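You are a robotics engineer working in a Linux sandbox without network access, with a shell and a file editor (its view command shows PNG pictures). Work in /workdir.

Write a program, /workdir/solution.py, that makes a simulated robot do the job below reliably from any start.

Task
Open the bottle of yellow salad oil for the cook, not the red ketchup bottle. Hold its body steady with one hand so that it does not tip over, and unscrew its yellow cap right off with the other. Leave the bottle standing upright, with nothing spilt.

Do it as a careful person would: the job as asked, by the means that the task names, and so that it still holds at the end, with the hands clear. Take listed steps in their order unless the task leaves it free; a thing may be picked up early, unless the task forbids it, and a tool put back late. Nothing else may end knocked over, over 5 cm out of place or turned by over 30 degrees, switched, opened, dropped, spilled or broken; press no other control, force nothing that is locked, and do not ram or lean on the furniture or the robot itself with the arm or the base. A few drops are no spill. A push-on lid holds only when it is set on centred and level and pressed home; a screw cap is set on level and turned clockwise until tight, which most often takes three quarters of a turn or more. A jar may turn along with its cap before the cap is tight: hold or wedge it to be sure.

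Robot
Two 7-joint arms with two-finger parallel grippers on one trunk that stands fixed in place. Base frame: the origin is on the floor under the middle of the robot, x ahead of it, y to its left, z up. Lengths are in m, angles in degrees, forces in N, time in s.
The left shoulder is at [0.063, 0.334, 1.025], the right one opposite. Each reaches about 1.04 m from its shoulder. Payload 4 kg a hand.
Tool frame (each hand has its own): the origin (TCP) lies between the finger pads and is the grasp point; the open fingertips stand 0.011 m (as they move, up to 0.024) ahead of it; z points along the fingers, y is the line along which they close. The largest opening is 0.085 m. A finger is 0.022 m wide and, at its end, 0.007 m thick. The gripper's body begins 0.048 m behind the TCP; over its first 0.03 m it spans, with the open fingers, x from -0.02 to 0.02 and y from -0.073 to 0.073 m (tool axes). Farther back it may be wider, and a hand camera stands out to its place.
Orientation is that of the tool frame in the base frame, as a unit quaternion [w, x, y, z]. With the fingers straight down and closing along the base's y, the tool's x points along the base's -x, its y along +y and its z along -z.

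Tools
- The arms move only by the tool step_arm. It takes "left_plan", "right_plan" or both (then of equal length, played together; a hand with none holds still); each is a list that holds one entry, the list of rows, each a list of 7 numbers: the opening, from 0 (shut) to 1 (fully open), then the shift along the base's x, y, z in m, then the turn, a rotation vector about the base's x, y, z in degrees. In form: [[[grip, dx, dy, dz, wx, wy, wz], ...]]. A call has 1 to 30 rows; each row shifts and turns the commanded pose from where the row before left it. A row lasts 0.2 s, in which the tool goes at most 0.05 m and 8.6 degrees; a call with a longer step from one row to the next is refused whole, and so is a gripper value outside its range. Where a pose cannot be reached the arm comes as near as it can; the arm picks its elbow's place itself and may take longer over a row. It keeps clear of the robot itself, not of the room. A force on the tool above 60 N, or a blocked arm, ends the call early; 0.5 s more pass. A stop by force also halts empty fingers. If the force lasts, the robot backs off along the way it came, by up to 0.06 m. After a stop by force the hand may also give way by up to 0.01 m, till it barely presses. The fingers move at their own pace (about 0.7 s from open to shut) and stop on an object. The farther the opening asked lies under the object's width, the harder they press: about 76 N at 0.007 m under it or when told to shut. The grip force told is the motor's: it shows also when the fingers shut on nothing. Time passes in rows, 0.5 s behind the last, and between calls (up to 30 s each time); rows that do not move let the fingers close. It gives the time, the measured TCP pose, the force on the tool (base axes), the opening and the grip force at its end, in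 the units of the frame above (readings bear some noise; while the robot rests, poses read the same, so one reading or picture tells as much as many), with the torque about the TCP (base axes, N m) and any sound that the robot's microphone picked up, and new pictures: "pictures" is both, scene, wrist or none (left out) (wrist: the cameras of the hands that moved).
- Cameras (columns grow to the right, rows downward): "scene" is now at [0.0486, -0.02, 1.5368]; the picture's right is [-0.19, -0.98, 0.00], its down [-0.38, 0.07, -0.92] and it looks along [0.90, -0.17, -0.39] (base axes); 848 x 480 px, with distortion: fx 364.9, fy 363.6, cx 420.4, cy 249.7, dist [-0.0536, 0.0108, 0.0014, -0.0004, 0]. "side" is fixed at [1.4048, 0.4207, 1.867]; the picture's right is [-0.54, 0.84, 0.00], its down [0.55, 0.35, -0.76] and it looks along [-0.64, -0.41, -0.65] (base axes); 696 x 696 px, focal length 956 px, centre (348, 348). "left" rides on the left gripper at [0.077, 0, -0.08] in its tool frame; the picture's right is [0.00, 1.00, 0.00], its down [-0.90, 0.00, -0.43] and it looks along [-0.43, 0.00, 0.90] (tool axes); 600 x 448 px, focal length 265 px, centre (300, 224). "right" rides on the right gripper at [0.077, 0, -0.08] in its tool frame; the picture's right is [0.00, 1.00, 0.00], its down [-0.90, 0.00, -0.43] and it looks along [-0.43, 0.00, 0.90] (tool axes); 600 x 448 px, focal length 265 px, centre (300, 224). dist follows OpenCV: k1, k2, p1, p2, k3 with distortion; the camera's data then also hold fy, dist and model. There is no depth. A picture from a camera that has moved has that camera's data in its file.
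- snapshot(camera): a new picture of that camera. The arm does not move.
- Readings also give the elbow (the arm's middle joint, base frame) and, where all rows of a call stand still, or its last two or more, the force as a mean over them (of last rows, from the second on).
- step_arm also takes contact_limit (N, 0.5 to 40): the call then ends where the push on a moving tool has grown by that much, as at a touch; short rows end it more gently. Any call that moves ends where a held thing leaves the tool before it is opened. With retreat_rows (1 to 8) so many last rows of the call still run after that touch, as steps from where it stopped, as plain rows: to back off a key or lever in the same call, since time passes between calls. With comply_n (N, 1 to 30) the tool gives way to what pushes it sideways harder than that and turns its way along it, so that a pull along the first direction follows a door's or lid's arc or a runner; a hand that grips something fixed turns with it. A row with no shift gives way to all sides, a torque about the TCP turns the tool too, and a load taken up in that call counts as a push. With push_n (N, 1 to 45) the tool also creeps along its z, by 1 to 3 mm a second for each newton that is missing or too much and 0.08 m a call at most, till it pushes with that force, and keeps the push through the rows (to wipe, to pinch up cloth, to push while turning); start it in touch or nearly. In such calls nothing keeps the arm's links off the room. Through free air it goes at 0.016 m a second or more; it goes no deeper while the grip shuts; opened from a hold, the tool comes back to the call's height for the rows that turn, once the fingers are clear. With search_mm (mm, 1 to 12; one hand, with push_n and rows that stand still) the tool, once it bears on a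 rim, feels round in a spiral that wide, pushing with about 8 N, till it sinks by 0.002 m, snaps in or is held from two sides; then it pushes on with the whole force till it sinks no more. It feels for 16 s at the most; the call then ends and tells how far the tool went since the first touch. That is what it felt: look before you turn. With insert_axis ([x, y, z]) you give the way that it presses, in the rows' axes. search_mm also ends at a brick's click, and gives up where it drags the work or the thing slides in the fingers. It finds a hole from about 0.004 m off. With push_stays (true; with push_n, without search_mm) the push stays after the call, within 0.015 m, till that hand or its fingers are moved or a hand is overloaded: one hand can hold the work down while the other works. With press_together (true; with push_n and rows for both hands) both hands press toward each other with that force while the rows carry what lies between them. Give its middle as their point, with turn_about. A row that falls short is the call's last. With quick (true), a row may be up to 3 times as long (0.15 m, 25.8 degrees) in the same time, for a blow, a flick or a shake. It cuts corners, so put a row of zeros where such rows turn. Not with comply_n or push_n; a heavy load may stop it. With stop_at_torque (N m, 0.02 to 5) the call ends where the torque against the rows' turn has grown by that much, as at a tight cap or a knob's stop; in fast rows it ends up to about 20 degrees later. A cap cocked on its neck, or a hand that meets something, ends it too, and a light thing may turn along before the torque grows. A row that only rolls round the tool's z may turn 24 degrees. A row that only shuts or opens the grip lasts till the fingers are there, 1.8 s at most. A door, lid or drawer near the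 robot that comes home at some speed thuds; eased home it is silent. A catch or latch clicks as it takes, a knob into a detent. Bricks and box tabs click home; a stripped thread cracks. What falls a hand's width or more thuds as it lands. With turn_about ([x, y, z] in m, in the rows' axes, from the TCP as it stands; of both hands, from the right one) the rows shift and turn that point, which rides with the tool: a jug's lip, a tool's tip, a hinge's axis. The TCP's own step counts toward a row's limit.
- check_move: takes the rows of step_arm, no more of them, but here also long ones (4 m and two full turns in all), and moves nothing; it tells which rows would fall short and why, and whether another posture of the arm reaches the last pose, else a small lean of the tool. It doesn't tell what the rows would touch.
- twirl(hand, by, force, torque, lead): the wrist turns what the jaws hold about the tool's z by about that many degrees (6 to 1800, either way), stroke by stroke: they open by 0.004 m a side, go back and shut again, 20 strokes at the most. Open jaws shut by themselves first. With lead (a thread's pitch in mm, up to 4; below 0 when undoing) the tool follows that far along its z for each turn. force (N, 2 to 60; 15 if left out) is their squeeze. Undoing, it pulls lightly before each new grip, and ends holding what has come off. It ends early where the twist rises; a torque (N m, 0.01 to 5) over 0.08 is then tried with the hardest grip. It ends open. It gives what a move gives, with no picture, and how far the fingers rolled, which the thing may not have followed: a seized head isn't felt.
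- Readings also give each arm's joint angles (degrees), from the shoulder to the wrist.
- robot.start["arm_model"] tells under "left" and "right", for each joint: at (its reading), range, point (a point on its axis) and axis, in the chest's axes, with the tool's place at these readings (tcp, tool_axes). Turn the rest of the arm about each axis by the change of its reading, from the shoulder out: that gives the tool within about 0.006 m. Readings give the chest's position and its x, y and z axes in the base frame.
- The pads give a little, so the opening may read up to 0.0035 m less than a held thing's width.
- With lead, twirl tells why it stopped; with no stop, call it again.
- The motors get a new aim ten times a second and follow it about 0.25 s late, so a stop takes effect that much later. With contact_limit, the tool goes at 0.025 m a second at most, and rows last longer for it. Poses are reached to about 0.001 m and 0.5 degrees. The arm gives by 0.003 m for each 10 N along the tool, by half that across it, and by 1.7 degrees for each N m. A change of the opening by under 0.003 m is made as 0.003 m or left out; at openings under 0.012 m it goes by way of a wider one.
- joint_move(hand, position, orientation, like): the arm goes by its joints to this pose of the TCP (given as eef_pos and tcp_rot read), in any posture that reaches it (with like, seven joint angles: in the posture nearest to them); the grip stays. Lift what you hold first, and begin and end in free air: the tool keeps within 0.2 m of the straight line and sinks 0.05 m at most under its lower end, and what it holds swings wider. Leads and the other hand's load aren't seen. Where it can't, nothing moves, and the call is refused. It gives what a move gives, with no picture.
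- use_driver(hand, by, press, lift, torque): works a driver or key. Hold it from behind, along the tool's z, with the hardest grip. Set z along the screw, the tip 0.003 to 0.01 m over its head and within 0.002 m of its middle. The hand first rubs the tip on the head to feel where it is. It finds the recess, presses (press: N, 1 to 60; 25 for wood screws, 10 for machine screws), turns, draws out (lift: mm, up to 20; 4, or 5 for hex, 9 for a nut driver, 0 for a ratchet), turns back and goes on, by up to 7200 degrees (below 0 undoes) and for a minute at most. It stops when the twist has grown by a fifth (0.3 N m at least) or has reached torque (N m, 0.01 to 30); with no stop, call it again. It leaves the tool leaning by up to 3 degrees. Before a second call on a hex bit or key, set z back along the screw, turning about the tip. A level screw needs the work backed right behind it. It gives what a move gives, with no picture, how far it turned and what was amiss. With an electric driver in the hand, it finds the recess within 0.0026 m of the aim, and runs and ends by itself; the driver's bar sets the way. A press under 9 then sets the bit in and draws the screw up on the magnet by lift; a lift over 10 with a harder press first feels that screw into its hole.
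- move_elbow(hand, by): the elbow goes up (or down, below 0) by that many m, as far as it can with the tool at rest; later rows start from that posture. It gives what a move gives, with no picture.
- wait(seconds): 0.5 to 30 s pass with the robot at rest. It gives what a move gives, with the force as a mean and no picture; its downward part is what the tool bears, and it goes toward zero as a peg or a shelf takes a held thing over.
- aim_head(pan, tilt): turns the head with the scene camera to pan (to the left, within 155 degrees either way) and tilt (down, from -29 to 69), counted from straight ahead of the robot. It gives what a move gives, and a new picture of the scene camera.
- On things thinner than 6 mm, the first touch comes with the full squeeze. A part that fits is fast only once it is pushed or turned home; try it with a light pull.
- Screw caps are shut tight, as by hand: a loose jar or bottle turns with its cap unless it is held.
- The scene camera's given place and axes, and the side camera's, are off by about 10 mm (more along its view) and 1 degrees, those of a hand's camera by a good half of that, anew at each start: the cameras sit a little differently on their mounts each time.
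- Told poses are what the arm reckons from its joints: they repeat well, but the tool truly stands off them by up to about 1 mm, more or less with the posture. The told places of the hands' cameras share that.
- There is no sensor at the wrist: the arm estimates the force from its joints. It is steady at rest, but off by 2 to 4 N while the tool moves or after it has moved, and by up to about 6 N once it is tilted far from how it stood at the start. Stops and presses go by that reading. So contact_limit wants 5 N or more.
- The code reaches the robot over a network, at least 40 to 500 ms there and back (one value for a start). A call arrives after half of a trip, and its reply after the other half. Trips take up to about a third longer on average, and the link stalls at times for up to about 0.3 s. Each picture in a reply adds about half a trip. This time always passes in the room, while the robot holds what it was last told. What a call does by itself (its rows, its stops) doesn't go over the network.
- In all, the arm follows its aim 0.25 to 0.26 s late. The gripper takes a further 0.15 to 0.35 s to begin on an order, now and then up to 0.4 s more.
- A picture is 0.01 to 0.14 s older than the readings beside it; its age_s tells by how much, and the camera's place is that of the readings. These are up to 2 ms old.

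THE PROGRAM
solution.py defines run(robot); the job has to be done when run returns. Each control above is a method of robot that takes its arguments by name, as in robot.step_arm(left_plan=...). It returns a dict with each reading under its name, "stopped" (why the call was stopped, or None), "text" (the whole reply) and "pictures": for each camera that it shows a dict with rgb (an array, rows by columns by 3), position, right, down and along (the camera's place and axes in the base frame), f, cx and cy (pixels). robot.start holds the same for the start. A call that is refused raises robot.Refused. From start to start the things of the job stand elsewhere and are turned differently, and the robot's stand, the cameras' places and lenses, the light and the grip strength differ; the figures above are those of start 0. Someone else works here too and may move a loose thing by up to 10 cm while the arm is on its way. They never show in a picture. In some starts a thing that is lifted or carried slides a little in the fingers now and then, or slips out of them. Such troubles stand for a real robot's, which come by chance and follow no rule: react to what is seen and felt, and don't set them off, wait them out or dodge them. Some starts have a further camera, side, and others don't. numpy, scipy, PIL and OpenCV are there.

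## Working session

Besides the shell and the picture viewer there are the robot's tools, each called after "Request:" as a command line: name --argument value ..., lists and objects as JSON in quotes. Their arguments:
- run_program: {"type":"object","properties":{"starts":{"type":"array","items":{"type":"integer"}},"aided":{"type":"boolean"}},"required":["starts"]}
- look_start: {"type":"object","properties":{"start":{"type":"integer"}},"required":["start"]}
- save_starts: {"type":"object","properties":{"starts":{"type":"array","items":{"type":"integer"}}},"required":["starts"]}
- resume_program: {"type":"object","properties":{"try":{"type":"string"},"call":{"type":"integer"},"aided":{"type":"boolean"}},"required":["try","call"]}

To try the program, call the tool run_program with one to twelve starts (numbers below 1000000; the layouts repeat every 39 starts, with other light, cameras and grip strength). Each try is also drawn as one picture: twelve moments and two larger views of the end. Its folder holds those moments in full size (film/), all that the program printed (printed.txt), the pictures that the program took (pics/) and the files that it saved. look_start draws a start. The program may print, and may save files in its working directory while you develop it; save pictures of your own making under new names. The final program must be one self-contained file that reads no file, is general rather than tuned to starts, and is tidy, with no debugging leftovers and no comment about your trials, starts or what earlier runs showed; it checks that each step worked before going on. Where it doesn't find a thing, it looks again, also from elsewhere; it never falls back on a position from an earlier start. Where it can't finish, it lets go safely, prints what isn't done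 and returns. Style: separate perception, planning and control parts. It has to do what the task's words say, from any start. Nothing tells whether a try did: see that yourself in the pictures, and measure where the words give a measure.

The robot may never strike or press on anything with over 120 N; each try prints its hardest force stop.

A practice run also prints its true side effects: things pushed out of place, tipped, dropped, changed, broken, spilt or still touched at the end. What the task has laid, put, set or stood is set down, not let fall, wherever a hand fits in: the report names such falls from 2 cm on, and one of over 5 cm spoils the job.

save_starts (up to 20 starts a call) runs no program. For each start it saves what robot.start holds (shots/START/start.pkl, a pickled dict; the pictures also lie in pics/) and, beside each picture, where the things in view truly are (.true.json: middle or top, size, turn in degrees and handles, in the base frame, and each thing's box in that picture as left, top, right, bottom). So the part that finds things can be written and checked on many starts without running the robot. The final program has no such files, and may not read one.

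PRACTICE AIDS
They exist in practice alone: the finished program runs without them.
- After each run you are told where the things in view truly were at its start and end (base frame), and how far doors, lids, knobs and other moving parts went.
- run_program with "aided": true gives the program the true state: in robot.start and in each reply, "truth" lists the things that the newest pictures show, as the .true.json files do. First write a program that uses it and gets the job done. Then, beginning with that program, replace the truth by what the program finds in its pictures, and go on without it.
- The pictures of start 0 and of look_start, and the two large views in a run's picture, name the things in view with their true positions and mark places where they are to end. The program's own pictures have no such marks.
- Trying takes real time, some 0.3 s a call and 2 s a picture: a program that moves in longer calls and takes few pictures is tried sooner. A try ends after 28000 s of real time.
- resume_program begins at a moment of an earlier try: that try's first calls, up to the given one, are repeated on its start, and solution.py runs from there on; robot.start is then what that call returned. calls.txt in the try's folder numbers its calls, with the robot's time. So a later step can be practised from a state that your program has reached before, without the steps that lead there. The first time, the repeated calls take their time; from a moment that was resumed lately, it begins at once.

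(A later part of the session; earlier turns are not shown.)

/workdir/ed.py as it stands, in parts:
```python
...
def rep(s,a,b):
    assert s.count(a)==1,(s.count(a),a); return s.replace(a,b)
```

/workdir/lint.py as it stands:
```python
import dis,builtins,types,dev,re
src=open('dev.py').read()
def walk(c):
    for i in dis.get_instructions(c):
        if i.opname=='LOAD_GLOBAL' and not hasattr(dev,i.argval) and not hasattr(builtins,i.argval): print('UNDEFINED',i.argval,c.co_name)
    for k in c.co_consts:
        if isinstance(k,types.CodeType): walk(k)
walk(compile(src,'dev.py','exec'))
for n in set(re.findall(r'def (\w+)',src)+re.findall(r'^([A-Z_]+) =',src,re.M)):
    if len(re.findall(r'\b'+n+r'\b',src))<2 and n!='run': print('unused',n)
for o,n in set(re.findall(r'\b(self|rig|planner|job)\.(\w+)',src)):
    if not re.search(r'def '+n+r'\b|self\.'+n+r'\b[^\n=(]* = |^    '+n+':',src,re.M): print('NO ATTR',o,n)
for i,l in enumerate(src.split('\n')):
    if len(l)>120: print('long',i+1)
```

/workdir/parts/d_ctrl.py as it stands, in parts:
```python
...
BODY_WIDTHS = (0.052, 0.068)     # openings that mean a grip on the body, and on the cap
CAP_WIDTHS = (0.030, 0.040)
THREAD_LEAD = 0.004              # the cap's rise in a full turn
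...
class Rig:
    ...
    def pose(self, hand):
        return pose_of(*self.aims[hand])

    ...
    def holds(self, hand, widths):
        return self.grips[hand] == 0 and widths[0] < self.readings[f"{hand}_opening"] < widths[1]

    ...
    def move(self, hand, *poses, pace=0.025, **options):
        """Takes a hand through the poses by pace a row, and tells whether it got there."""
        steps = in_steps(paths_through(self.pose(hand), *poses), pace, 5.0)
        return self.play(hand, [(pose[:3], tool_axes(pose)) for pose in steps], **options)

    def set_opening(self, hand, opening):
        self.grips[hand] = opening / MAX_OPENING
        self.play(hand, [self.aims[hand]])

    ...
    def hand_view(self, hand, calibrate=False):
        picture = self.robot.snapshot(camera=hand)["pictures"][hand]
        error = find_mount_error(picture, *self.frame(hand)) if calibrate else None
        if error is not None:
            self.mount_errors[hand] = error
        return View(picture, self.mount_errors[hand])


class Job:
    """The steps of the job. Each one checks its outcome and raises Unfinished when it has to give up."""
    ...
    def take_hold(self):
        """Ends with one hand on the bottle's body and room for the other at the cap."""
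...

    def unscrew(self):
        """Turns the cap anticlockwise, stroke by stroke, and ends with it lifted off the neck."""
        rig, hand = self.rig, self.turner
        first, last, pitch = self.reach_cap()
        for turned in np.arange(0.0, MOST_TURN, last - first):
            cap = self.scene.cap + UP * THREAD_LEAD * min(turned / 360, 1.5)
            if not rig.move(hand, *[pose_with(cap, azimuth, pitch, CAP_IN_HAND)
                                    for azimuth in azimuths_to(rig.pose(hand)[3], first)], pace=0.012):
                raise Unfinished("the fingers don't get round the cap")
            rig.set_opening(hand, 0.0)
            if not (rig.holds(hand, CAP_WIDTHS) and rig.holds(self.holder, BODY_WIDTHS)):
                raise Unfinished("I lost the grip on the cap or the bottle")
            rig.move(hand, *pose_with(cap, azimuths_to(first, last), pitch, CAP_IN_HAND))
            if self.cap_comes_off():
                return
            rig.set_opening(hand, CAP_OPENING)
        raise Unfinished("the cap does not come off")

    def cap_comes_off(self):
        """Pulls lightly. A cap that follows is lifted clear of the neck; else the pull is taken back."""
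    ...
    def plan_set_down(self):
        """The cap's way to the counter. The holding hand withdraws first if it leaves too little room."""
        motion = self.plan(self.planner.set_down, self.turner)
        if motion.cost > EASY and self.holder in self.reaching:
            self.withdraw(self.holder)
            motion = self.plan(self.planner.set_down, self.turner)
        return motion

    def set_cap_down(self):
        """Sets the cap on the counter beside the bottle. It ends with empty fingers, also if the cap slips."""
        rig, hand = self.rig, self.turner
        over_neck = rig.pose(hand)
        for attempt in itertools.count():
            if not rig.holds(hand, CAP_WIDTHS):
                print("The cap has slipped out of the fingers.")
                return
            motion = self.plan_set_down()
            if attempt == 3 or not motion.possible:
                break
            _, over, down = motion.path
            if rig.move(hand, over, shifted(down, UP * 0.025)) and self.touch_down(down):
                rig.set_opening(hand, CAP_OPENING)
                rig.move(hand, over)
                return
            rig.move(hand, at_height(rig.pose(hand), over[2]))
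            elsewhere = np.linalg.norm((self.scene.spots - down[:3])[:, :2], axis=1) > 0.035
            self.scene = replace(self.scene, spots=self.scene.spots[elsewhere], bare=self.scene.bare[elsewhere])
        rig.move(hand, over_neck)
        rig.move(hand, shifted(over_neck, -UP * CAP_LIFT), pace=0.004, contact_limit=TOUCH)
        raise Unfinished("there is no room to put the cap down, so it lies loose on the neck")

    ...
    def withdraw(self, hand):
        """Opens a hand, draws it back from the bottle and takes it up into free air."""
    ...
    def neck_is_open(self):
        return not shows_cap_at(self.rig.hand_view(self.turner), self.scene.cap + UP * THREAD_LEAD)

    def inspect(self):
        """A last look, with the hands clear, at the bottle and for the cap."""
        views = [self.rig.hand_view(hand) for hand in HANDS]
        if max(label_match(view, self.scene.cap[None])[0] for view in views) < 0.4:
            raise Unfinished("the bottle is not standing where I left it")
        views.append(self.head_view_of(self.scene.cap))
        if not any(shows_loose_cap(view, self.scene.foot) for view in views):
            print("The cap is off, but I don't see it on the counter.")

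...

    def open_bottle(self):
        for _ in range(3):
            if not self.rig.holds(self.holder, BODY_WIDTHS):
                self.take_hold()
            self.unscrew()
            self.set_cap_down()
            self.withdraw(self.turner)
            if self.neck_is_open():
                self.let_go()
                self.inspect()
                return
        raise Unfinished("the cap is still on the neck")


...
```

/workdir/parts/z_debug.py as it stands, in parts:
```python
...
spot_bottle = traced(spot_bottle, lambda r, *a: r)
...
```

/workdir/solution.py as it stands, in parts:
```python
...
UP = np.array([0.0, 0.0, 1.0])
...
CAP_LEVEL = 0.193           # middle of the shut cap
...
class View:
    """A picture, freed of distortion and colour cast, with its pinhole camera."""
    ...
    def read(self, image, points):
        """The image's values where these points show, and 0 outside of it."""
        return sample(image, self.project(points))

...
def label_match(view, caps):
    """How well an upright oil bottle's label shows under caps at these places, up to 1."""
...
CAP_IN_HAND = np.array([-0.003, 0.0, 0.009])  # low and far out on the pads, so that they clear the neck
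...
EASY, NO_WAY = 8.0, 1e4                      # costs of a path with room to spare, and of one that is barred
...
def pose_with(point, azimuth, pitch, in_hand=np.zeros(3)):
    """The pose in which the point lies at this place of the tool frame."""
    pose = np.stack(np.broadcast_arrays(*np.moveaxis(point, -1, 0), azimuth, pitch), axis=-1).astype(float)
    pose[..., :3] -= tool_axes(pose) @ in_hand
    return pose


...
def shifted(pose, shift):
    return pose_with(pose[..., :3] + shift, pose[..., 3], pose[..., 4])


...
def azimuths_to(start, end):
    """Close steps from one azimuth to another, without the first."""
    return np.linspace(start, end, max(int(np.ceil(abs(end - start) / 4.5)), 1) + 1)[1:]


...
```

```bash
cd /workdir && cat build.sh parts/z_debug.py parts/zz_fault.py ed.py; ls runs | tail -15; tail -70 runs/014_start143/log.txt | cut -c1-260
```

```text
cd /workdir; cat parts/[abcd]_*.py > dev.py
if [ "$1" = final ]; then cp dev.py solution.py; else cat dev.py parts/z_debug.py > solution.py; fi
python -c "import solution"
python lint.py


# ---- development wrapper ----
import pickle, sys, time
np.set_printoptions(precision=4, suppress=True, linewidth=220)
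def log(*a):
    line = ' '.join(str(x) for x in a).replace('array', '').replace('np.float64', '')
    with open('log.txt', 'a') as f: f.write(line + '\n')
    if ('>>' in line and 'as much as was asked' not in line) or 'CHANGED' in line or 'REFUSED' in line or ('##' in line and ' None ' in line) or '(True' in line: print(line[:170])
class Spy:
    def __init__(s, robot): s._r = robot; s.start = robot.start; s.Refused = robot.Refused
    def __getattr__(s, name):
        def call(**k):
            who = [f for f in (sys._getframe(i).f_code.co_name for i in range(1, 7)) if f not in ('call', 'play', '<listcomp>', 'move', 'hand_view', 'g')][:2]
            try: r = getattr(s._r, name)(**k)
            except s.Refused as e:
                log('REFUSED', name, e); raise
            h = k.get('hand') or ('left' if 'left_plan' in k else 'right' if 'right_plan' in k else None)
            tr = [(t['name'][:3], t['centre'], t['yaw'], t['tilt']) for t in r.get('truth', []) if t['name'] == 'lid' or 'oil' in t['name']] if r['pictures'] else ''
            if h:
                o = other(h)
                log(f"{r['t']} {'<'.join(who)} {h[0]} {r[h+'_eef_pos']} F{r[h+'_ft_force']} Tz{r[h+'_torque'][2]} o{r[h+'_opening']} g{r[h+'_grasp_force']} q{np.round(r[h+'_joint angles']).astype(int)} | z{r[o+'_eef_pos'][2]} F{r[o+'_ft_force']} o{r[o+'_opening']}", 'STOP ' + str(r['stopped']) if r['stopped'] else '')
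                for l in r['text'].split('\n'):
                    if l.strip() and not l.startswith(('left_', 'right_', 'chest', 'head', 't:', 'right joints', 'left joints')): log('    >>', l[:300])
            else: log('  ', name, k, '<'.join(who), tr)
            return r
        return call
def traced(f, fmt):
    def g(*a, **k):
        t = time.process_time(); r = f(*a, **k); log('  ##', f.__name__, fmt(r, *a), f'{time.process_time()-t:.1f}s'); return r
    return g
_sc = lambda r: None if r is None else (r.cap, r.ketchup, r.tub)
_mo = lambda r, *a: None if r is None else (r.hand, round(r.cost, 1), r.path[1:].round(3).tolist())
read_scene = traced(read_scene, lambda r, *a: _sc(r))
revise_scene = traced(revise_scene, lambda r, *a: 'same' if r[1] else ('CHANGED', _sc(r[0])))
track_cap = traced(track_cap, lambda r, v, e, s: None if r is None else (r, ((r - e) * 1000).round(1)))
spot_bottle = traced(spot_bottle, lambda r, *a: r)
find_mount_error = traced(find_mount_error, lambda r, *a: r)
shows_cap_at = traced(shows_cap_at, lambda r, v, p: (r, p))
for _n in ('hold', 'set_down', 'retreat', 'fetch'): setattr(Planner, _n, traced(getattr(Planner, _n), _mo))
Job.reach_cap = traced(Job.reach_cap, lambda r, *a: r)
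_run = run
def run(robot): _run(Spy(robot))

MODES=[([0.933, -0.082], 'stale'), ([0.748, -0.034], 'late'), ([0.994, -0.045], 'fetch'), ([0.689, -0.072], 'fetch'), ([0.783, -0.05], 'drop'), ([0.913, -0.213], 'drop2'), ([0.742, -0.399], 'search'), ([0.735, 0.006], 'search'), ([0.745, -0.089], 'nospot'), ([0.91, -0.006], 'ket'), ([0.785, -0.356], 'tub'), ([0.73, 0.305], 'touch')]
_run2=run
def run(robot):
    global read_scene, revise_scene, spot_bottle
    p=spot_bottle(View(robot.start['pictures']['scene']))
    mode=min(MODES,key=lambda m:np.linalg.norm(p[:2]-m[0]))[1]; print('FAULT',mode); n={}
    def first(k,c=1): n[k]=n.get(k,0)+1; return n[k]<=c
    rs,rv,sb,pl,ps,td=read_scene,revise_scene,spot_bottle,Job.plan,Job.plan_set_down,Job.touch_down
    def read_scene(*a):
        s=rs(*a)
        if first('r'):
            if mode=='stale': s=s.with_cap_at(s.cap+[-.03,.07,0])
            if mode=='late': s=s.with_cap_at(s.cap+[-.04,-.08,0])
            if mode=='ket': s=replace(s,ketchup=s.ketchup+[.04,.06,0])
            if mode=='tub': s=replace(s,tub=s.tub+[.05,-.05,0])
        return s
    def revise_scene(v,s): return (s,True) if mode=='late' and first('v',5) else rv(v,s)
    def spot_bottle(v): return None if mode=='search' and first('s',4) else sb(v)
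    def plan(s,kind,h):
        m=pl(s,kind,h)
        if mode=='fetch' and kind==s.planner.strokes and first('f'): m=replace(m,cost=2e4)
        if mode=='nospot' and kind==s.planner.set_down: m=replace(m,cost=2e4)
        return m
    def plan_set_down(s):
        m=ps(s)
        if mode.startswith('drop') and first('d'):
            if mode=='drop2': s.withdraw(s.holder)
            s.rig.set_opening(s.turner,.05); s.rig.set_opening(s.turner,0)
        return m
    def touch_down(s,d): return False if mode=='touch' and first('t') else td(s,d)
    Job.plan,Job.plan_set_down,Job.touch_down=plan,plan_set_down,touch_down
    _run2(robot)
def sub(s,a,b,new):
    i=s.index(a); j=s.index(b,i) if b else len(s); return s[:i]+new+s[j:]
def rep(s,a,b):
    assert s.count(a)==1,(s.count(a),a); return s.replace(a,b)
012_start471211
012_start982312
013_start2302
014_start117
014_start118
014_start121
014_start124
014_start129
014_start131
014_start138
014_start141
014_start143
014_start148
014_start152
014_start154
50.4 unscrew<open_bottle r [0.7787, -0.0534, 1.0783] F[-0.7, 0.9, -0.8] Tz0.36 o0.0331 g71.7 q[ -2  38 -31  77  18  17   2] | z0.9394 F[-2.4, -2.5, 1.0] o0.0601 
51.9 cap_comes_off<unscrew r [0.7795, -0.0541, 1.0804] F[-0.2, 0.4, -9.2] Tz0.29 o0.0331 g71.3 q[ -2  37 -31  76  18  18   2] | z0.9418 F[-1.4, -3.3, 2.8] o0.0601 
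52.9 cap_comes_off<unscrew r [0.7799, -0.0538, 1.0781] F[0.1, 0.3, -5.9] Tz0.32 o0.0331 g71.7 q[ -1  38 -31  77  18  17   2] | z0.9395 F[0.7, -2.2, 1.1] o0.0601 
54.4 set_opening<unscrew r [0.779, -0.0539, 1.0782] F[0.7, -0.8, -0.6] Tz0.39 o0.0536 g0.1 q[ -1  37 -31  77  18  17   2] | z0.9395 F[0.8, -2.2, 1.8] o0.0601 
57.9 unscrew<open_bottle r [0.779, -0.0485, 1.0795] F[-0.5, -0.9, -0.6] Tz0.22 o0.0536 g0.0 q[ 52  54  39  45  18  61 -68] | z0.9395 F[0.3, -2.3, 2.1] o0.0601 
60.1 set_opening<unscrew r [0.7787, -0.0485, 1.0784] F[-0.3, 0.6, -0.5] Tz0.16 o0.0328 g71.6 q[ 52  54  39  45  18  60 -68] | z0.9395 F[0.7, -2.3, 1.7] o0.0601 
63.6 unscrew<open_bottle r [0.7786, -0.054, 1.0788] F[-0.4, -1.9, 0.6] Tz0.59 o0.0328 g71.2 q[ -2  37 -31  77  16  17   4] | z0.9394 F[-1.3, -1.4, 2.6] o0.0601 
65.2 cap_comes_off<unscrew r [0.7792, -0.0543, 1.0801] F[0.6, -1.0, -9.5] Tz0.49 o0.0328 g71.4 q[ -1  37 -31  77  16  17   4] | z0.9407 F[0.6, -2.8, 3.9] o0.0601 
66.1 cap_comes_off<unscrew r [0.7792, -0.0538, 1.079] F[-1.2, -0.9, -4.7] Tz0.54 o0.0328 g71.6 q[ -1  37 -31  77  16  17   4] | z0.9393 F[2.4, -2.8, 1.6] o0.0601 
67.6 set_opening<unscrew r [0.7788, -0.0539, 1.0787] F[-0.1, -0.6, -0.7] Tz0.45 o0.0543 g0.1 q[ -1  37 -31  77  16  17   4] | z0.9393 F[1.9, -2.5, 2.0] o0.0601 
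71.1 unscrew<open_bottle r [0.7789, -0.0489, 1.079] F[0.1, 1.3, -0.8] Tz-0.09 o0.0543 g0.1 q[ 52  54  40  45  17  60 -68] | z0.9394 F[1.7, -1.9, 2.3] o0.0601 
73.1 set_opening<unscrew r [0.7788, -0.0486, 1.0786] F[0.2, 1.2, -1.1] Tz-0.08 o0.0331 g72.0 q[ 52  54  40  46  17  60 -67] | z0.9394 F[1.6, -1.8, 2.4] o0.0601 
76.6 unscrew<open_bottle r [0.7785, -0.0539, 1.0793] F[-0.5, -1.8, -1.9] Tz0.48 o0.0331 g71.4 q[ -1  37 -30  77  15  17   5] | z0.9393 F[1.3, -1.5, 3.3] o0.0601 
78.1 cap_comes_off<unscrew r [0.7791, -0.0544, 1.0818] F[-0.8, -1.2, -10.5] Tz0.33 o0.0331 g71.4 q[ -1  37 -30  76  15  18   5] | z0.9418 F[1.0, -2.1, 4.3] o0.0601 
79.0 cap_comes_off<unscrew r [0.7796, -0.0538, 1.0795] F[-1.7, -2.3, -6.6] Tz0.57 o0.0331 g71.8 q[ -1  37 -30  76  15  18   4] | z0.9394 F[0.3, -2.0, 3.0] o0.0601 
80.8 set_opening<unscrew r [0.7795, -0.054, 1.0798] F[0.5, -0.5, -1.8] Tz0.39 o0.0536 g0.0 q[ -1  37 -30  76  15  17   4] | z0.9394 F[0.2, -1.7, 2.8] o0.0601 
84.3 unscrew<open_bottle r [0.7787, -0.0484, 1.0796] F[-1.6, -0.4, -0.7] Tz0.4 o0.0536 g0.0 q[ 52  54  41  45  16  60 -67] | z0.9394 F[0.2, -2.2, 2.7] o0.0601 
85.8 set_opening<unscrew r [0.7786, -0.0485, 1.0796] F[-1.8, -0.3, -0.8] Tz0.39 o0.0331 g71.7 q[ 52  54  41  45  16  60 -67] | z0.9394 F[0.0, -2.3, 3.0] o0.0601 
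89.3 unscrew<open_bottle r [0.7784, -0.0539, 1.0802] F[-1.4, -1.3, -1.3] Tz0.34 o0.0331 g71.5 q[ -1  37 -30  77  13  17   6] | z0.9395 F[-1.0, -1.3, 3.4] o0.0601 
90.9 cap_comes_off<unscrew r [0.7792, -0.0546, 1.0825] F[-1.1, -0.2, -9.7] Tz0.16 o0.0331 g71.6 q[ -1  37 -30  76  13  18   6] | z0.9418 F[0.4, -2.3, 3.8] o0.0601 
91.8 cap_comes_off<unscrew r [0.7793, -0.0539, 1.0801] F[-2.3, -0.6, -6.6] Tz0.33 o0.0331 g71.8 q[ -1  37 -30  76  13  17   6] | z0.9393 F[0.5, -1.3, 2.5] o0.0601 
93.5 set_opening<unscrew r [0.7793, -0.054, 1.0805] F[0.7, -1.0, -0.9] Tz0.39 o0.0536 g0.1 q[ -1  37 -30  76  13  17   6] | z0.9393 F[0.2, -1.3, 2.2] o0.0601 
97.1 unscrew<open_bottle r [0.7786, -0.0482, 1.0802] F[-1.1, -0.7, -0.5] Tz0.29 o0.0536 g0.1 q[ 52  54  42  45  15  60 -66] | z0.9392 F[0.2, -0.8, 2.0] o0.0601 
98.6 set_opening<unscrew r [0.7792, -0.0486, 1.0806] F[-0.4, -0.2, -1.4] Tz0.12 o0.0328 g71.8 q[ 52  54  42  45  15  60 -66] | z0.9392 F[-0.3, -1.0, 2.6] o0.0601 
102.1 unscrew<open_bottle r [0.7791, -0.0538, 1.0808] F[-0.7, -0.4, -0.9] Tz0.35 o0.0328 g71.9 q[  0  37 -29  77  13  17   6] | z0.9393 F[-2.4, 0.4, 1.3] o0.0601 
103.6 cap_comes_off<unscrew r [0.779, -0.0538, 1.0864] F[1.1, -0.9, -1.8] Tz0.45 o0.0328 g72.0 q[  0  36 -29  76  12  18   6] | z0.9393 F[-0.9, 0.1, 2.3] o0.0601 
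105.2 cap_comes_off<unscrew r [0.7792, -0.0537, 1.1109] F[0.0, -1.4, -1.0] Tz0.27 o0.0328 g72.1 q[  0  36 -30  73  12  21   6] | z0.9393 F[-1.0, -0.1, 2.1] o0.0601 
  ## set_down ('right', 1.8, [[0.777, -0.231, 1.111, 6.403, 36.0], [0.777, -0.231, 0.898, 6.403, 36.0]]) 0.1s
106.6 set_opening<plan_set_down r [0.7791, -0.0538, 1.1109] F[0.0, -1.5, -1.1] Tz0.29 o0.0504 g0.0 q[  0  35 -30  74  12  21   6] | z0.9393 F[-2.1, -0.2, 0.9] o0.0601 
108.1 set_opening<plan_set_down r [0.7789, -0.0538, 1.111] F[0.0, -1.5, -1.1] Tz0.28 o0.0 g52.2 q[  0  35 -30  74  12  21   6] | z0.9393 F[-1.9, 0.1, 2.0] o0.0601 
112.0 set_cap_down<open_bottle r [0.7765, -0.2295, 0.923] F[-0.6, -0.6, -1.8] Tz0.42 o0.0 g53.2 q[ 14  40   9 100  11 -15 -16] | z0.9393 F[-3.0, -0.5, 2.1] o0.0601 
114.3 touch_down<touch_down r [0.7767, -0.2306, 0.9028] F[-0.1, -0.3, -1.2] Tz0.4 o0.0 g51.9 q[ 15  42  10 101  10 -18 -16] | z0.9393 F[-2.0, -0.1, 1.8] o0.0601 STOP stopped in row 8 (right hand): the force on the tool changed by as much as was asked; the comm
    >> stopped in row 8 (right hand): the force on the tool changed by as much as was asked; the commanded pose now lies on the row's line, as far along as the tool got
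115.9 set_opening<set_cap_down r [0.7765, -0.2304, 0.9027] F[0.4, -0.3, -1.0] Tz0.37 o0.0543 g0.0 q[ 15  42  10 101  10 -18 -16] | z0.9393 F[-2.3, -0.4, 1.2] o0.0601 
118.6 set_cap_down<open_bottle r [0.777, -0.2319, 1.1112] F[0.1, -1.1, -1.4] Tz0.44 o0.0543 g0.1 q[  6  26  -4  85  12  16 -12] | z0.9393 F[-1.3, -0.3, 2.0] o0.0601 
120.2 set_opening<withdraw r [0.7769, -0.2318, 1.111] F[0.1, -1.1, -1.5] Tz0.43 o0.0852 g0.0 q[  6  26  -4  85  12  16 -12] | z0.9393 F[-1.7, -0.2, 1.4] o0.0601 
121.1 withdraw<open_bottle r [0.7769, -0.2318, 1.1109] F[0.1, -1.1, -1.4] Tz0.43 o0.0852 g0.0 q[  6  26  -4  85  12  16 -12] | z0.9393 F[-2.0, -0.3, 1.2] o0.0601 
  ## retreat ('right', 0.0, [[0.692, -0.189, 1.166, 17.306, 38.0], [0.608, -0.146, 1.221, 28.209, 40.0]]) 0.1s
123.9 withdraw<open_bottle r [0.6075, -0.1466, 1.2203] F[1.1, -1.5, -1.4] Tz0.47 o0.0852 g0.0 q[-17   6 -32  89 -12  37  21] | z0.9393 F[-1.7, -0.4, 2.5] o0.0601 
   snapshot {'camera': 'right'} neck_is_open<open_bottle [('sal', [0.784, -0.051, 0.979], -166.0, 0), ('lid', [0.784, -0.051, 1.077], 132.0, 0), ('lid', [1.001, 0.121, 1.073], -92.0, 0)]
  ## shows_cap_at (np.True_, ([ 0.7841, -0.052 ,  1.0747])) 0.0s
127.9 reach_cap<unscrew r [0.7424, -0.0283, 1.122] F[-1.1, -1.0, 0.2] Tz0.36 o0.0852 g0.0 q[ 47  48  14  43  40  71 -75] | z0.9393 F[-2.4, -1.2, 1.0] o0.0601 
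   snapshot {'camera': 'right'} sight_cap<reach_cap [('sal', [0.784, -0.051, 0.979], -166.0, 0), ('lid', [0.784, -0.051, 1.077], 132.0, 0), ('lid', [1.001, 0.121, 1.073], -92.0, 0)]
  ## track_cap (([ 0.7851, -0.0525,  1.072 ]), ([ 1.1, -0.6,  1.3])) 0.0s
129.8 set_opening<reach_cap r [0.7423, -0.0283, 1.123] F[-0.8, -0.9, 0.1] Tz0.28 o0.0543 g0.1 q[ 47  48  14  43  40  71 -75] | z0.9393 F[-3.4, -1.1, 1.7] o0.0601 
  ## reach_cap ((-28.597398738329165), (31.402601261670835), (36.0)) 0.2s
131.8 unscrew<open_bottle r [0.781, -0.0497, 1.0784] F[0.4, 0.2, -1.4] Tz0.21 o0.0543 g0.0 q[ 43  51  15  44  40  65 -76] | z0.9393 F[-2.5, -0.7, 2.1] o0.0601 
133.3 set_opening<unscrew r [0.7805, -0.0495, 1.0788] F[0.2, 0.0, -1.4] Tz0.19 o0.0331 g71.6 q[ 44  51  15  44  40  65 -76] | z0.9393 F[-2.8, -0.7, 1.4] o0.0601 
136.8 unscrew<open_bottle r [0.7813, -0.0534, 1.0796] F[1.4, 5.2, -1.1] Tz-1.33 o0.0328 g72.1 q[ -2  38 -35  77  35  18 -16] | z0.9397 F[-2.6, -5.9, 0.3] o0.058 
138.3 cap_comes_off<unscrew r [0.7809, -0.0541, 1.0845] F[2.2, 1.3, -2.1] Tz0.34 o0.0331 g72.0 q[ -6  40 -41  75  34  21 -10] | z0.9396 F[-2.7, -3.4, 1.2] o0.058 
140.0 cap_comes_off<unscrew r [0.7806, -0.055, 1.109] F[1.2, -0.8, -1.8] Tz0.33 o0.0328 g71.6 q[ -7  39 -43  73  33  24  -8] | z0.9393 F[-1.2, -2.8, -0.7] o0.058 
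  ## set_down ('right', 2.3, [[0.777, -0.231, 1.11, 6.334, 36.0], [0.777, -0.231, 0.898, 6.334, 36.0]]) 0.1s
144.0 set_cap_down<open_bottle r [0.7773, -0.2306, 0.9213] F[-0.4, -0.3, -1.6] Tz0.28 o0.0328 g71.8 q[ 24  42  23 100  33 -17 -44] | z0.9393 F[-0.3, -2.2, -2.0] o0.058 
146.2 touch_down<touch_down r [0.7784, -0.2314, 0.9027] F[0.0, -0.9, -0.4] Tz0.4 o0.0328 g72.0 q[ 24  44  25 101  30 -20 -43] | z0.9393 F[-0.6, -2.1, -2.0] o0.058 STOP stopped in row 7 (right hand): the force on the tool changed by as much as was asked; the co
    >> stopped in row 7 (right hand): the force on the tool changed by as much as was asked; the commanded pose now lies on the row's line, as far along as the tool got
147.7 set_opening<set_cap_down r [0.7774, -0.2314, 0.9025] F[-0.2, -0.7, -0.4] Tz0.34 o0.0543 g0.0 q[ 25  44  25 101  30 -20 -43] | z0.9393 F[-0.6, -2.1, -2.2] o0.058 
150.3 set_cap_down<open_bottle r [0.7763, -0.2313, 1.1094] F[0.2, -2.0, -2.0] Tz0.36 o0.0543 g0.1 q[ -5  27 -21  85  39  18 -34] | z0.9393 F[-1.0, -1.7, -1.9] o0.058 
151.8 set_opening<withdraw r [0.7764, -0.2304, 1.1094] F[0.3, -0.6, -1.9] Tz0.22 o0.0852 g0.0 q[ -5  27 -21  85  39  18 -34] | z0.9393 F[-0.7, -2.0, -2.1] o0.058 
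152.7 withdraw<open_bottle r [0.7764, -0.2304, 1.1093] F[0.3, -0.6, -1.9] Tz0.21 o0.0852 g0.0 q[ -5  27 -21  85  39  18 -34] | z0.9393 F[-0.7, -2.1, -2.2] o0.058 
  ## retreat ('right', 0.0, [[0.693, -0.189, 1.166, 17.253, 38.0], [0.609, -0.147, 1.222, 28.171, 40.0]]) 0.1s
155.6 withdraw<open_bottle r [0.6082, -0.1466, 1.2214] F[0.4, -1.7, -1.7] Tz0.42 o0.0852 g0.0 q[-44  13 -69  89   8  37   5] | z0.9393 F[-0.2, -2.3, -2.5] o0.058 
   snapshot {'camera': 'right'} neck_is_open<open_bottle [('sal', [0.781, -0.05, 0.979], -153.0, 0), ('lid', [0.773, -0.234, 0.888], 131.0, 0), ('lid', [1.001, 0.121, 1.073], -92.0, 0)]
  ## shows_cap_at (np.False_, ([ 0.7851, -0.0525,  1.076 ])) 0.0s
157.4 set_opening<withdraw l [0.7804, -0.0503, 0.9394] F[-0.3, -2.1, -1.6] Tz0.05 o0.0852 g0.1 q[ 22  60 -19  91 -18 -57  26] | z1.2211 F[-0.1, -1.6, -1.7] o0.0852 
159.6 withdraw<let_go l [0.6908, -0.0216, 0.9534] F[-0.6, -2.9, -0.9] Tz0.51 o0.0852 g0.1 q[ 23  53 -20 110 -20 -70  22] | z1.2211 F[-0.1, -1.4, -1.7] o0.0852 
  ## retreat ('left', 0.0, [[0.657, 0.022, 1.087, -26.985, 24.0], [0.623, 0.065, 1.222, -35.829, 40.0]]) 0.1s
162.8 withdraw<let_go l [0.623, 0.065, 1.2222] F[0.3, -2.0, -3.9] Tz0.2 o0.0852 g0.1 q[ 16  11  -3  82 -20  40  27] | z1.2211 F[0.0, -1.2, -0.7] o0.0852 
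   snapshot {'camera': 'left'} inspect<open_bottle [('sal', [0.781, -0.05, 0.979], -153.0, 0), ('lid', [0.773, -0.234, 0.888], 131.0, 0), ('lid', [1.001, 0.121, 1.073], -92.0, 0)]
   snapshot {'camera': 'right'} inspect<open_bottle [('sal', [0.781, -0.05, 0.979], -153.0, 0), ('lid', [0.773, -0.234, 0.888], 131.0, 0), ('lid', [1.001, 0.121, 1.073], -92.0, 0)]
   aim_head {'pan': -1.424940409887616, 'tilt': 35.6265757902386} head_view<head_view_of [('sal', [0.781, -0.05, 0.979], -153.0, 0), ('lid', [0.773, -0.234, 0.888], 131.0, 0), ('lid', [1.001, 0.121, 1.073], -92.0, 0)]
```

```bash
cd /workdir && cp -r parts parts_bak1 && cat > e1.py <<'EOF'
from ed import *
s=open('parts/d_ctrl.py').read()
s=rep(s,'''    def unscrew(self):
        """Turns the cap anticlockwise, stroke by stroke, and ends with it lifted off the neck."""
''','''    def unscrew(self, pull_first):
        """Turns the cap anticlockwise, stroke by stroke, and ends with it lifted off the neck."""
''')
s=rep(s,'''            rig.move(hand, *pose_with(cap, azimuths_to(first, last), pitch, CAP_IN_HAND))
            if self.cap_comes_off():
                return
''','''            if turned > 0 or not pull_first:
                rig.move(hand, *pose_with(cap, azimuths_to(first, last), pitch, CAP_IN_HAND))
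            if self.cap_comes_off():
                self.scene = replace(self.scene, cap=cap)
                return
''')
s=rep(s,'''        if motion.cost > EASY and self.holder in self.reaching:
''','''        if motion.cost > EASY and self.holder in self.reaching and self.rig.holds(self.turner, CAP_WIDTHS):
''')
s=rep(s,'''            if not rig.holds(hand, CAP_WIDTHS):
                print("The cap has slipped out of the fingers.")
                return
            motion = self.plan_set_down()
''','''            motion = self.plan_set_down()
            if not rig.holds(hand, CAP_WIDTHS):
                print("The cap has slipped out of the fingers.")
                return
''')
s=rep(s,'''self.rig.hand_view(self.turner), self.scene.cap + UP * THREAD_LEAD)''','''self.rig.hand_view(self.turner), self.scene.cap)''')
s=rep(s,'''label_match(view, self.scene.cap[None])[0]''','''label_match(view, self.scene.foot[None] + UP * CAP_LEVEL)[0]''')
s=rep(s,'''    def open_bottle(self):
        for _ in range(3):
            if not self.rig.holds(self.holder, BODY_WIDTHS):
                self.take_hold()
            self.unscrew()
''','''    def open_bottle(self):
        """Further rounds are for a cap that has slipped back onto the neck."""
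        for attempt in range(3):
            if not self.rig.holds(self.holder, BODY_WIDTHS):
                self.take_hold()
            self.unscrew(pull_first=attempt > 0)
''')
open('parts/d_ctrl.py','w').write(s)
EOF
python e1.py && cat > parts/zz_fault.py <<'EOF'

_run2=run
def run(robot):
    p=spot_bottle(View(robot.start['pictures']['scene']))
    mode='drop2' if int(p[0]*1e4)%2 else 'drop'; print('FAULT',mode); n={}
    def first(k,c=1): n[k]=n.get(k,0)+1; return n[k]<=c
    ps=Job.plan_set_down
    def plan_set_down(s):
        m=ps(s)
        if first('d'):
            if mode=='drop2': s.withdraw(s.holder)
            s.rig.move(s.turner, shifted(s.rig.pose(s.turner), -UP*0.012))
            s.rig.set_opening(s.turner,.05); s.rig.set_opening(s.turner,0.085); s.rig.move(s.turner, shifted(s.rig.pose(s.turner), UP*0.03)); s.rig.set_opening(s.turner,0)
        return m
    Job.plan_set_down=plan_set_down
    _run2(robot)
EOF
sed -i "s/or '(True' in line/or 'True_' in line/" parts/z_debug.py
sh build.sh && cat parts/zz_fault.py >> solution.py && python -c "import solution"
```

```text
(no output)
```

Request:
run_program --starts '[143,118,121,124,129,131]' --aided true

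```text
start 143: the program ran to its end; ended at 190 s after 111 calls; force stops 0; side effects: none; picture: runs/015_start143/film.png
truly, at the start (base frame, m): salad oil bottle middle [0.783, -0.05, 0.979], turned -166.0 degrees
truly, at the end (base frame, m): salad oil bottle middle [0.783, -0.053, 0.979], turned -167.0 degrees; lid middle [0.783, -0.232, 0.888], turned 166.0 degrees; lid middle [1.001, 0.121, 1.073], turned -92.0 degrees
FAULT drop2
The cap has slipped out of the fingers.
  ## shows_cap_at (np.True_, ([ 0.7837, -0.0519,  1.0733])) 0.0s
The oil bottle stands open.

start 118: the program ran to its end; ended at 199 s after 111 calls; force stops 0; side effects: none; picture: runs/015_start118/film.png
truly, at the start (base frame, m): salad oil bottle middle [0.913, -0.213, 0.979], turned -85.0 degrees
truly, at the end (base frame, m): salad oil bottle middle [0.914, -0.215, 0.979], turned -86.0 degrees; lid middle [0.953, 0.117, 1.073], turned -87.0 degrees; clear round tub middle [0.906, -0.446, 0.946], turned -87.0 degrees; lid middle [0.912, -0.111, 0.888], turned -134.0 degrees; ketchup bottle middle [0.953, 0.117, 0.979], turned -87.0 degrees
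FAULT drop2
The cap has slipped out of the fingers.
  ## shows_cap_at (np.True_, ([ 0.9122, -0.2143,  1.0764])) 0.0s
The oil bottle stands open.

start 121: the program ran to its end; ended at 201 s after 111 calls; force stops 0; side effects: none; picture: runs/015_start121/film.png
truly, at the start (base frame, m): salad oil bottle middle [0.748, -0.034, 0.979], turned 133.0 degrees; lid middle [0.748, -0.034, 1.073], turned 133.0 degrees
truly, at the end (base frame, m): salad oil bottle middle [0.751, -0.034, 0.979], turned 132.0 degrees; lid middle [0.747, -0.189, 0.888], turned 108.0 degrees; lid middle [0.905, 0.256, 1.073], turned -88.0 degrees; ketchup bottle middle [0.905, 0.256, 0.979], turned -88.0 degrees
FAULT drop2
The cap has slipped out of the fingers.
  ## shows_cap_at (np.True_, ([ 0.7501, -0.0344,  1.0734])) 0.0s
The oil bottle stands open.

start 124: the program ran to its end; ended at 119 s after 70 calls; force stops 0; side effects: none; picture: runs/015_start124/film.png
truly, at the start (base frame, m): salad oil bottle middle [0.91, -0.006, 0.979], turned -76.0 degrees
truly, at the end (base frame, m): salad oil bottle middle [0.91, -0.005, 0.979], turned -76.0 degrees; lid middle [0.977, 0.153, 1.073], turned -86.0 degrees; ketchup bottle middle [0.977, 0.153, 0.979], turned -86.0 degrees
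FAULT drop2
    >> heard: thud
The cap has slipped out of the fingers.
The oil bottle stands open.

start 129: the program ran to its end; ended at 227 s after 117 calls; force stops 0; side effects: none; picture: runs/015_start129/film.png
truly, at the start (base frame, m): salad oil bottle middle [0.785, -0.356, 0.979], turned 2.0 degrees; lid middle [0.785, -0.356, 1.073], turned 2.0 degrees
truly, at the end (base frame, m): salad oil bottle middle [0.786, -0.357, 0.979], turned 3.0 degrees; lid middle [0.787, -0.257, 0.888], turned -29.0 degrees; lid middle [0.967, 0.036, 1.073], turned -97.0 degrees; clear round tub middle [0.815, -0.613, 0.946], turned -97.0 degrees
FAULT drop2
The cap has slipped out of the fingers.
  ## shows_cap_at (np.True_, ([ 0.7847, -0.3571,  1.0744])) 0.0s
The oil bottle stands open.

start 131: the program ran to its end; ended at 195 s after 113 calls; force stops 0; side effects: none; picture: runs/015_start131/film.png
truly, at the start (base frame, m): salad oil bottle middle [0.689, -0.072, 0.979], turned 84.0 degrees; lid middle [0.689, -0.072, 1.073], turned 84.0 degrees
truly, at the end (base frame, m): salad oil bottle middle [0.69, -0.069, 0.979], turned 84.0 degrees; lid middle [0.688, 0.109, 0.888], turned 14.0 degrees
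FAULT drop2
The cap has slipped out of the fingers.
  ## shows_cap_at (np.True_, ([ 0.6883, -0.0706,  1.0745])) 0.0s
The oil bottle stands open.
```

View /workdir/runs/015_start124/film.png

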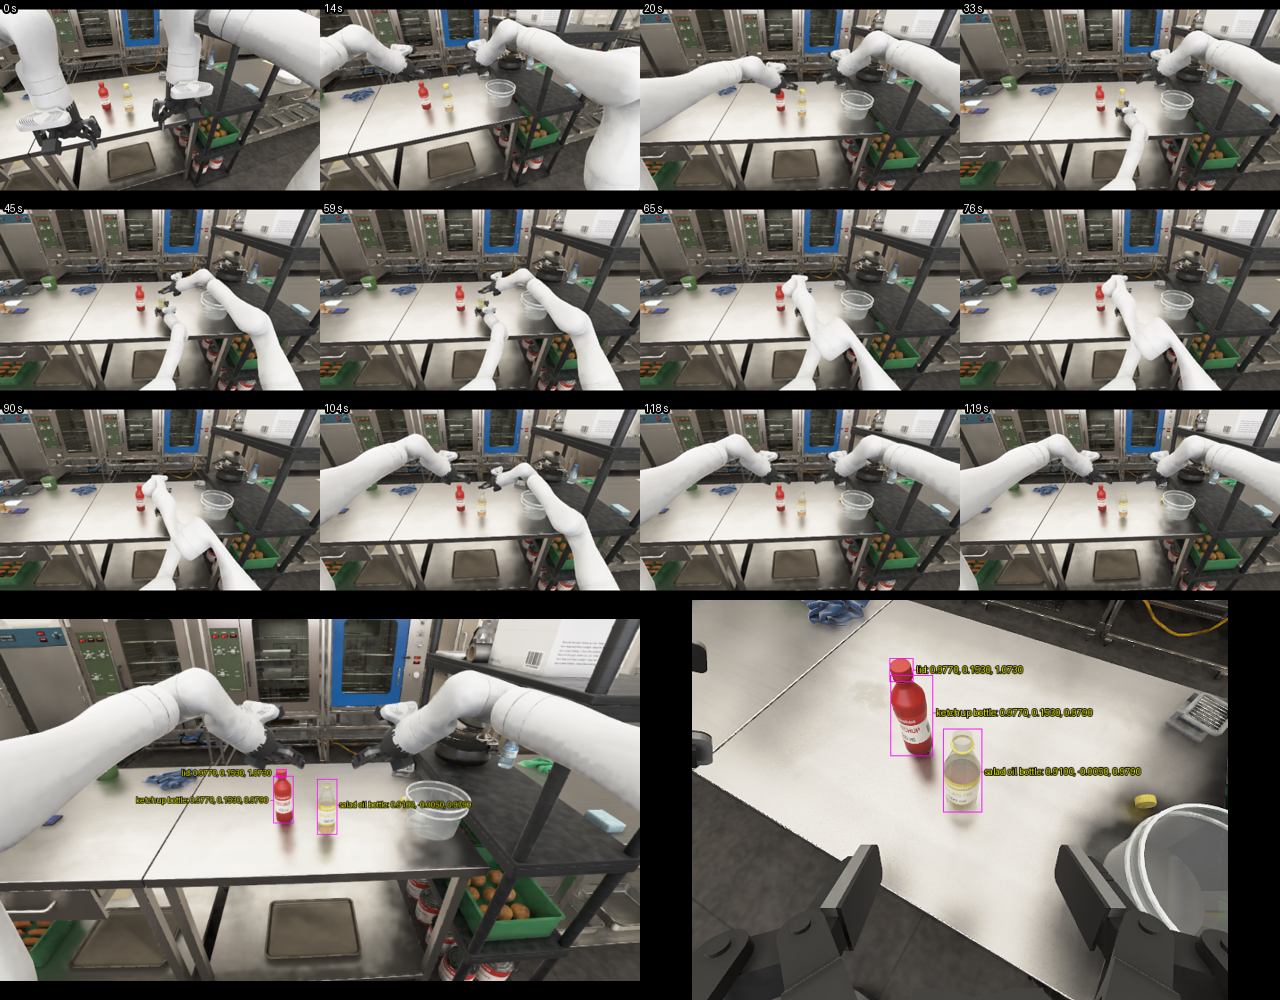

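```bash
cd /workdir && tail -28 runs/015_start124/log.txt | cut -c1-260; ls runs/015_start124/pics | tail -8; echo; grep -n "cap_comes_off\|shows_cap" runs/015_start129/log.txt | tail -14 | cut -c1-200
```

```text
83.2 cap_comes_off<unscrew r [0.9063, -0.01, 1.0816] F[0.4, -1.0, -7.3] Tz0.28 o0.0332 g66.5 q[  4  66 -37  22  -7  50  48] | z0.9408 F[2.2, 0.0, 5.2] o0.0604 
84.0 cap_comes_off<unscrew r [0.9062, -0.0096, 1.0812] F[-0.5, -1.5, -6.6] Tz0.32 o0.0332 g66.6 q[  4  66 -37  22  -7  49  48] | z0.9403 F[2.1, 1.1, 4.5] o0.0604 
86.3 set_opening<unscrew r [0.9065, -0.01, 1.0806] F[1.0, -1.3, -0.4] Tz0.36 o0.054 g0.0 q[  3  66 -37  22  -7  49  48] | z0.9402 F[2.0, 0.6, 2.8] o0.0604 
89.7 unscrew<open_bottle r [0.904, -0.0042, 1.0823] F[0.2, -0.7, 1.7] Tz0.2 o0.054 g0.0 q[ 40  63  41  27   3  47 -46] | z0.9402 F[1.4, 0.9, 2.5] o0.0604 
91.2 set_opening<unscrew r [0.9038, -0.0041, 1.0819] F[0.4, -0.9, 1.9] Tz0.03 o0.0332 g66.7 q[ 40  63  41  27   3  47 -46] | z0.9402 F[1.5, 1.3, 2.4] o0.0604 
94.6 unscrew<open_bottle r [0.9056, -0.0105, 1.0823] F[0.0, 0.0, 0.1] Tz0.21 o0.0332 g66.6 q[  3  66 -39  24  -6  48  49] | z0.9401 F[2.0, 0.4, 0.3] o0.0604 
96.0 cap_comes_off<unscrew r [0.9061, -0.0102, 1.0874] F[-1.0, -2.2, -0.7] Tz0.25 o0.0332 g66.7 q[  3  66 -38  22  -6  49  48] | z0.9402 F[2.2, -0.4, -0.1] o0.0604 
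97.3 cap_comes_off<unscrew r [0.9058, -0.0095, 1.1124] F[1.0, -1.3, -1.9] Tz0.37 o0.0328 g66.6 q[  5  66 -37  15  -5  55  46] | z0.9402 F[2.3, -0.4, 0.1] o0.0604 
  ## set_down ('right', 3.2, [[0.903, -0.187, 1.112, 6.296, 30.0], [0.903, -0.187, 0.899, 6.296, 30.0]]) 0.1s
98.6 set_opening<withdraw l [0.9067, -0.0062, 0.94] F[2.1, 0.4, -0.2] Tz0.46 o0.0853 g0.1 q[ 54  96 105  35 -33  39 -74] | z1.1119 F[0.6, -1.3, -2.4] o0.0328 
100.6 withdraw<plan_set_down l [0.8161, -0.0356, 0.9537] F[1.2, 0.5, 1.8] Tz0.33 o0.0853 g0.1 q[ 69  96 100  56 -34  34 -68] | z1.1116 F[-0.2, -1.6, -1.6] o0.0328 
  ## retreat ('left', 0.0, [[0.779, 0.033, 1.089, -7.101, 24.0], [0.741, 0.102, 1.225, -32.293, 40.0]]) 0.1s
104.2 withdraw<plan_set_down l [0.7397, 0.1023, 1.2253] F[0.8, 0.3, 0.7] Tz0.23 o0.0853 g0.0 q[  8  25  -7  62 -17  46  26] | z1.1123 F[-0.7, -2.6, -2.0] o0.0328 
105.0 plan_set_down<set_cap_down r [0.906, -0.0104, 1.1006] F[0.9, -1.9, 0.9] Tz0.37 o0.0332 g66.3 q[  4  66 -38  19  -6  52  47] | z1.2247 F[0.5, 0.5, 0.4] o0.0853 
106.1 set_opening<plan_set_down r [0.9059, -0.0101, 1.1001] F[0.6, -1.3, -0.1] Tz0.34 o0.0504 g0.0 q[  4  66 -38  19  -6  52  47] | z1.2248 F[0.6, 0.5, 0.4] o0.0853 
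    >> heard: thud
107.5 set_opening<plan_set_down r [0.9058, -0.01, 1.1001] F[0.6, -1.2, -0.1] Tz0.33 o0.0853 g0.1 q[  4  66 -38  19  -6  52  47] | z1.2248 F[0.6, 0.5, 0.4] o0.0853 
109.2 plan_set_down<set_cap_down r [0.906, -0.0099, 1.1301] F[1.8, -2.1, 0.7] Tz0.46 o0.0853 g0.0 q[  8  68 -36   4  -5  62  44] | z1.2248 F[0.6, 0.5, 0.3] o0.0853 
111.7 set_opening<plan_set_down r [0.9062, -0.0102, 1.1295] F[1.1, -0.2, 1.0] Tz0.28 o0.0 g38.1 q[  8  68 -36   4  -5  62  44] | z1.2248 F[0.6, 0.5, 0.5] o0.0853 
113.7 set_opening<withdraw r [0.9062, -0.0105, 1.1299] F[0.9, -0.2, 1.1] Tz0.26 o0.0853 g0.0 q[  8  68 -36   4  -5  62  44] | z1.2248 F[0.7, 0.6, 0.2] o0.0853 
115.7 withdraw<open_bottle r [0.8544, -0.0728, 1.1768] F[2.4, -1.1, 0.2] Tz0.34 o0.0853 g0.0 q[ -6  53 -41  36  -8  51  47] | z1.2247 F[0.9, 0.2, 0.5] o0.0853 
  ## retreat ('right', 0.1, [[0.797, -0.091, 1.201, 41.482, 35.0], [0.74, -0.11, 1.225, 31.707, 40.0]]) 0.1s
117.6 withdraw<open_bottle r [0.7405, -0.1108, 1.2246] F[1.5, -0.8, 0.6] Tz0.3 o0.0853 g0.0 q[ -3  26 -25  62  -3  45  18] | z1.2246 F[0.5, 0.6, -0.4] o0.0853 
   snapshot {'camera': 'right'} neck_is_open<open_bottle [('sal', [0.91, -0.005, 0.979], -76.0, 0), ('lid', [0.977, 0.153, 1.073], -86.0, 0)]
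  ## shows_cap_at (np.False_, ([ 0.9099, -0.0047,  1.0749])) 0.0s
   snapshot {'camera': 'left'} inspect<open_bottle [('sal', [0.91, -0.005, 0.979], -76.0, 0), ('lid', [0.977, 0.153, 1.073], -86.0, 0)]
   snapshot {'camera': 'right'} inspect<open_bottle [('sal', [0.91, -0.005, 0.979], -76.0, 0), ('lid', [0.977, 0.153, 1.073], -86.0, 0)]
   aim_head {'pan': 1.2109870402889453, 'tilt': 31.951779966674994} head_view<head_view_of [('sal', [0.91, -0.005, 0.979], -76.0, 0), ('lid', [0.977, 0.153, 1.073], -86.0, 0)]
085_right.json
085_right.png
086_left.json
086_left.png
087_right.json
087_right.png
088_scene.json
088_scene.png

61:72.5 cap_comes_off<unscrew r [0.7787, -0.3569, 1.0833] F[-0.7, -0.1, -7.7] Tz0.07 o0.0332 g60.4 q[-17  28 -18  89  17  11  -9] | z0.9422 F[-2.0, -1.4, 5.7] o0.0601 
62:73.6 cap_comes_off<unscrew r [0.7791, -0.3566, 1.0803] F[-2.2, 2.2, -3.5] Tz-0.2 o0.0332 g61.4 q[-16  28 -18  89  17  11  -9] | z0.9392 F[-1.5, -1.0, 4.2] o0.0601 
67:85.4 cap_comes_off<unscrew r [0.7786, -0.3568, 1.0838] F[-1.8, 1.9, -7.2] Tz-0.19 o0.0332 g59.1 q[-16  28 -18  89  17  11  -9] | z0.9417 F[-3.0, -1.4, 4.5] o0.0601 
68:86.5 cap_comes_off<unscrew r [0.7789, -0.3566, 1.0812] F[-2.8, 3.0, -3.8] Tz-0.26 o0.0332 g59.1 q[-16  28 -18  89  17  11  -9] | z0.9393 F[-0.8, -2.0, 4.3] o0.0601 
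73:97.7 cap_comes_off<unscrew r [0.7788, -0.3566, 1.0838] F[0.4, 2.6, -10.4] Tz-0.34 o0.0332 g60.7 q[-16  28 -18  89  16  11  -8] | z0.9415 F[-3.0, -1.4, 5.0] o0.0601 
74:98.8 cap_comes_off<unscrew r [0.7794, -0.3567, 1.0817] F[-0.9, 2.6, -7.3] Tz-0.14 o0.0332 g60.3 q[-16  28 -18  89  16  11  -8] | z0.939 F[-2.6, -0.9, 4.4] o0.0601 
79:110.7 cap_comes_off<unscrew r [0.7787, -0.3567, 1.0846] F[0.7, 1.7, -6.8] Tz-0.32 o0.0332 g60.4 q[-16  28 -18  89  15  11  -6] | z0.9413 F[-2.4, -0.9, 5.0] o0.0601 
80:111.8 cap_comes_off<unscrew r [0.7792, -0.3569, 1.0823] F[-1.5, 1.9, -4.3] Tz-0.08 o0.0332 g61.3 q[-16  28 -18  89  14  11  -6] | z0.9393 F[-0.2, -1.1, 4.4] o0.0601 
85:123.7 cap_comes_off<unscrew r [0.7785, -0.3571, 1.088] F[-0.7, 2.9, -2.7] Tz-0.38 o0.0332 g59.2 q[-16  27 -17  89  13  11  -5] | z0.9392 F[-2.7, -0.3, 2.9] o0.0601 
86:125.4 cap_comes_off<unscrew r [0.7785, -0.3571, 1.1123] F[0.9, 3.2, -2.7] Tz-0.4 o0.0332 g59.2 q[-16  26 -18  86  12  15  -4] | z0.9392 F[-2.8, -0.7, 2.9] o0.0601 
103:  ## shows_cap_at (np.True_, ([ 0.7847, -0.3571,  1.0744])) 0.0s
155:194.6 cap_comes_off<unscrew r [0.7814, -0.3529, 1.0886] F[-2.7, 3.1, -3.1] Tz0.03 o0.0328 g60.3 q[ 23  39  15  66  45  54 -81] | z0.9432 F[-2.4, 1.1, 5.7] o0.0601 
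156:196.3 cap_comes_off<unscrew r [0.7808, -0.3532, 1.1129] F[-2.5, 2.2, -1.7] Tz0.06 o0.0328 g60.3 q[ 23  38  14  63  44  56 -78] | z0.9432 F[-2.6, 1.0, 6.1] o0.0601 
173:  ## shows_cap_at (np.False_, ([ 0.7852, -0.3565,  1.075 ])) 0.0s
```

```bash
cd /workdir && sh build.sh final && wc -l solution.py && tail -14 solution.py && grep -n -i "truth\|debug\|open(\|pickle\|start [0-9]\|trial" solution.py; python - <<'EOF'
import random
random.seed(5)
hard=[2,3,8,19,24,31,32,33,12,37,0,1]
rest=[l for l in range(39) if l not in hard]
for ls in (hard,rest[:12],rest[12:24],rest[24:]):
    print([39*random.randrange(10,25000)+l for l in ls])
EOF
```

```text
1031 solution.py
                self.inspect()
                return
        raise Unfinished("the cap is still on the neck")


def run(robot):
    job = Job(robot)
    try:
        job.open_bottle()
        print("The oil bottle stands open.")
    except (Unfinished, robot.Refused) as trouble:
        print(f"The oil bottle is not opened as asked: {trouble}.")
        with suppress(Unfinished, robot.Refused):
            job.let_go()
159:        def misfit(trial):
160:            view.mount(trial)
161:            return np.append(np.sum((view.project(points) - found) * normals, axis=1) / 0.4, trial / spread)
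994:    def neck_is_open(self):
1016:            if self.neck_is_open():
[796421, 326823, 948332, 458581, 882750, 945937, 833657, 677775, 37452, 595450, 318630, 829726]
[66655, 200816, 145047, 475495, 599829, 315481, 486965, 695266, 130703, 733839, 319036, 17138]
[934809, 277349, 521997, 357574, 233087, 498094, 204347, 974091, 92341, 177752, 790092, 789472]
[568889, 162315, 169415]
```

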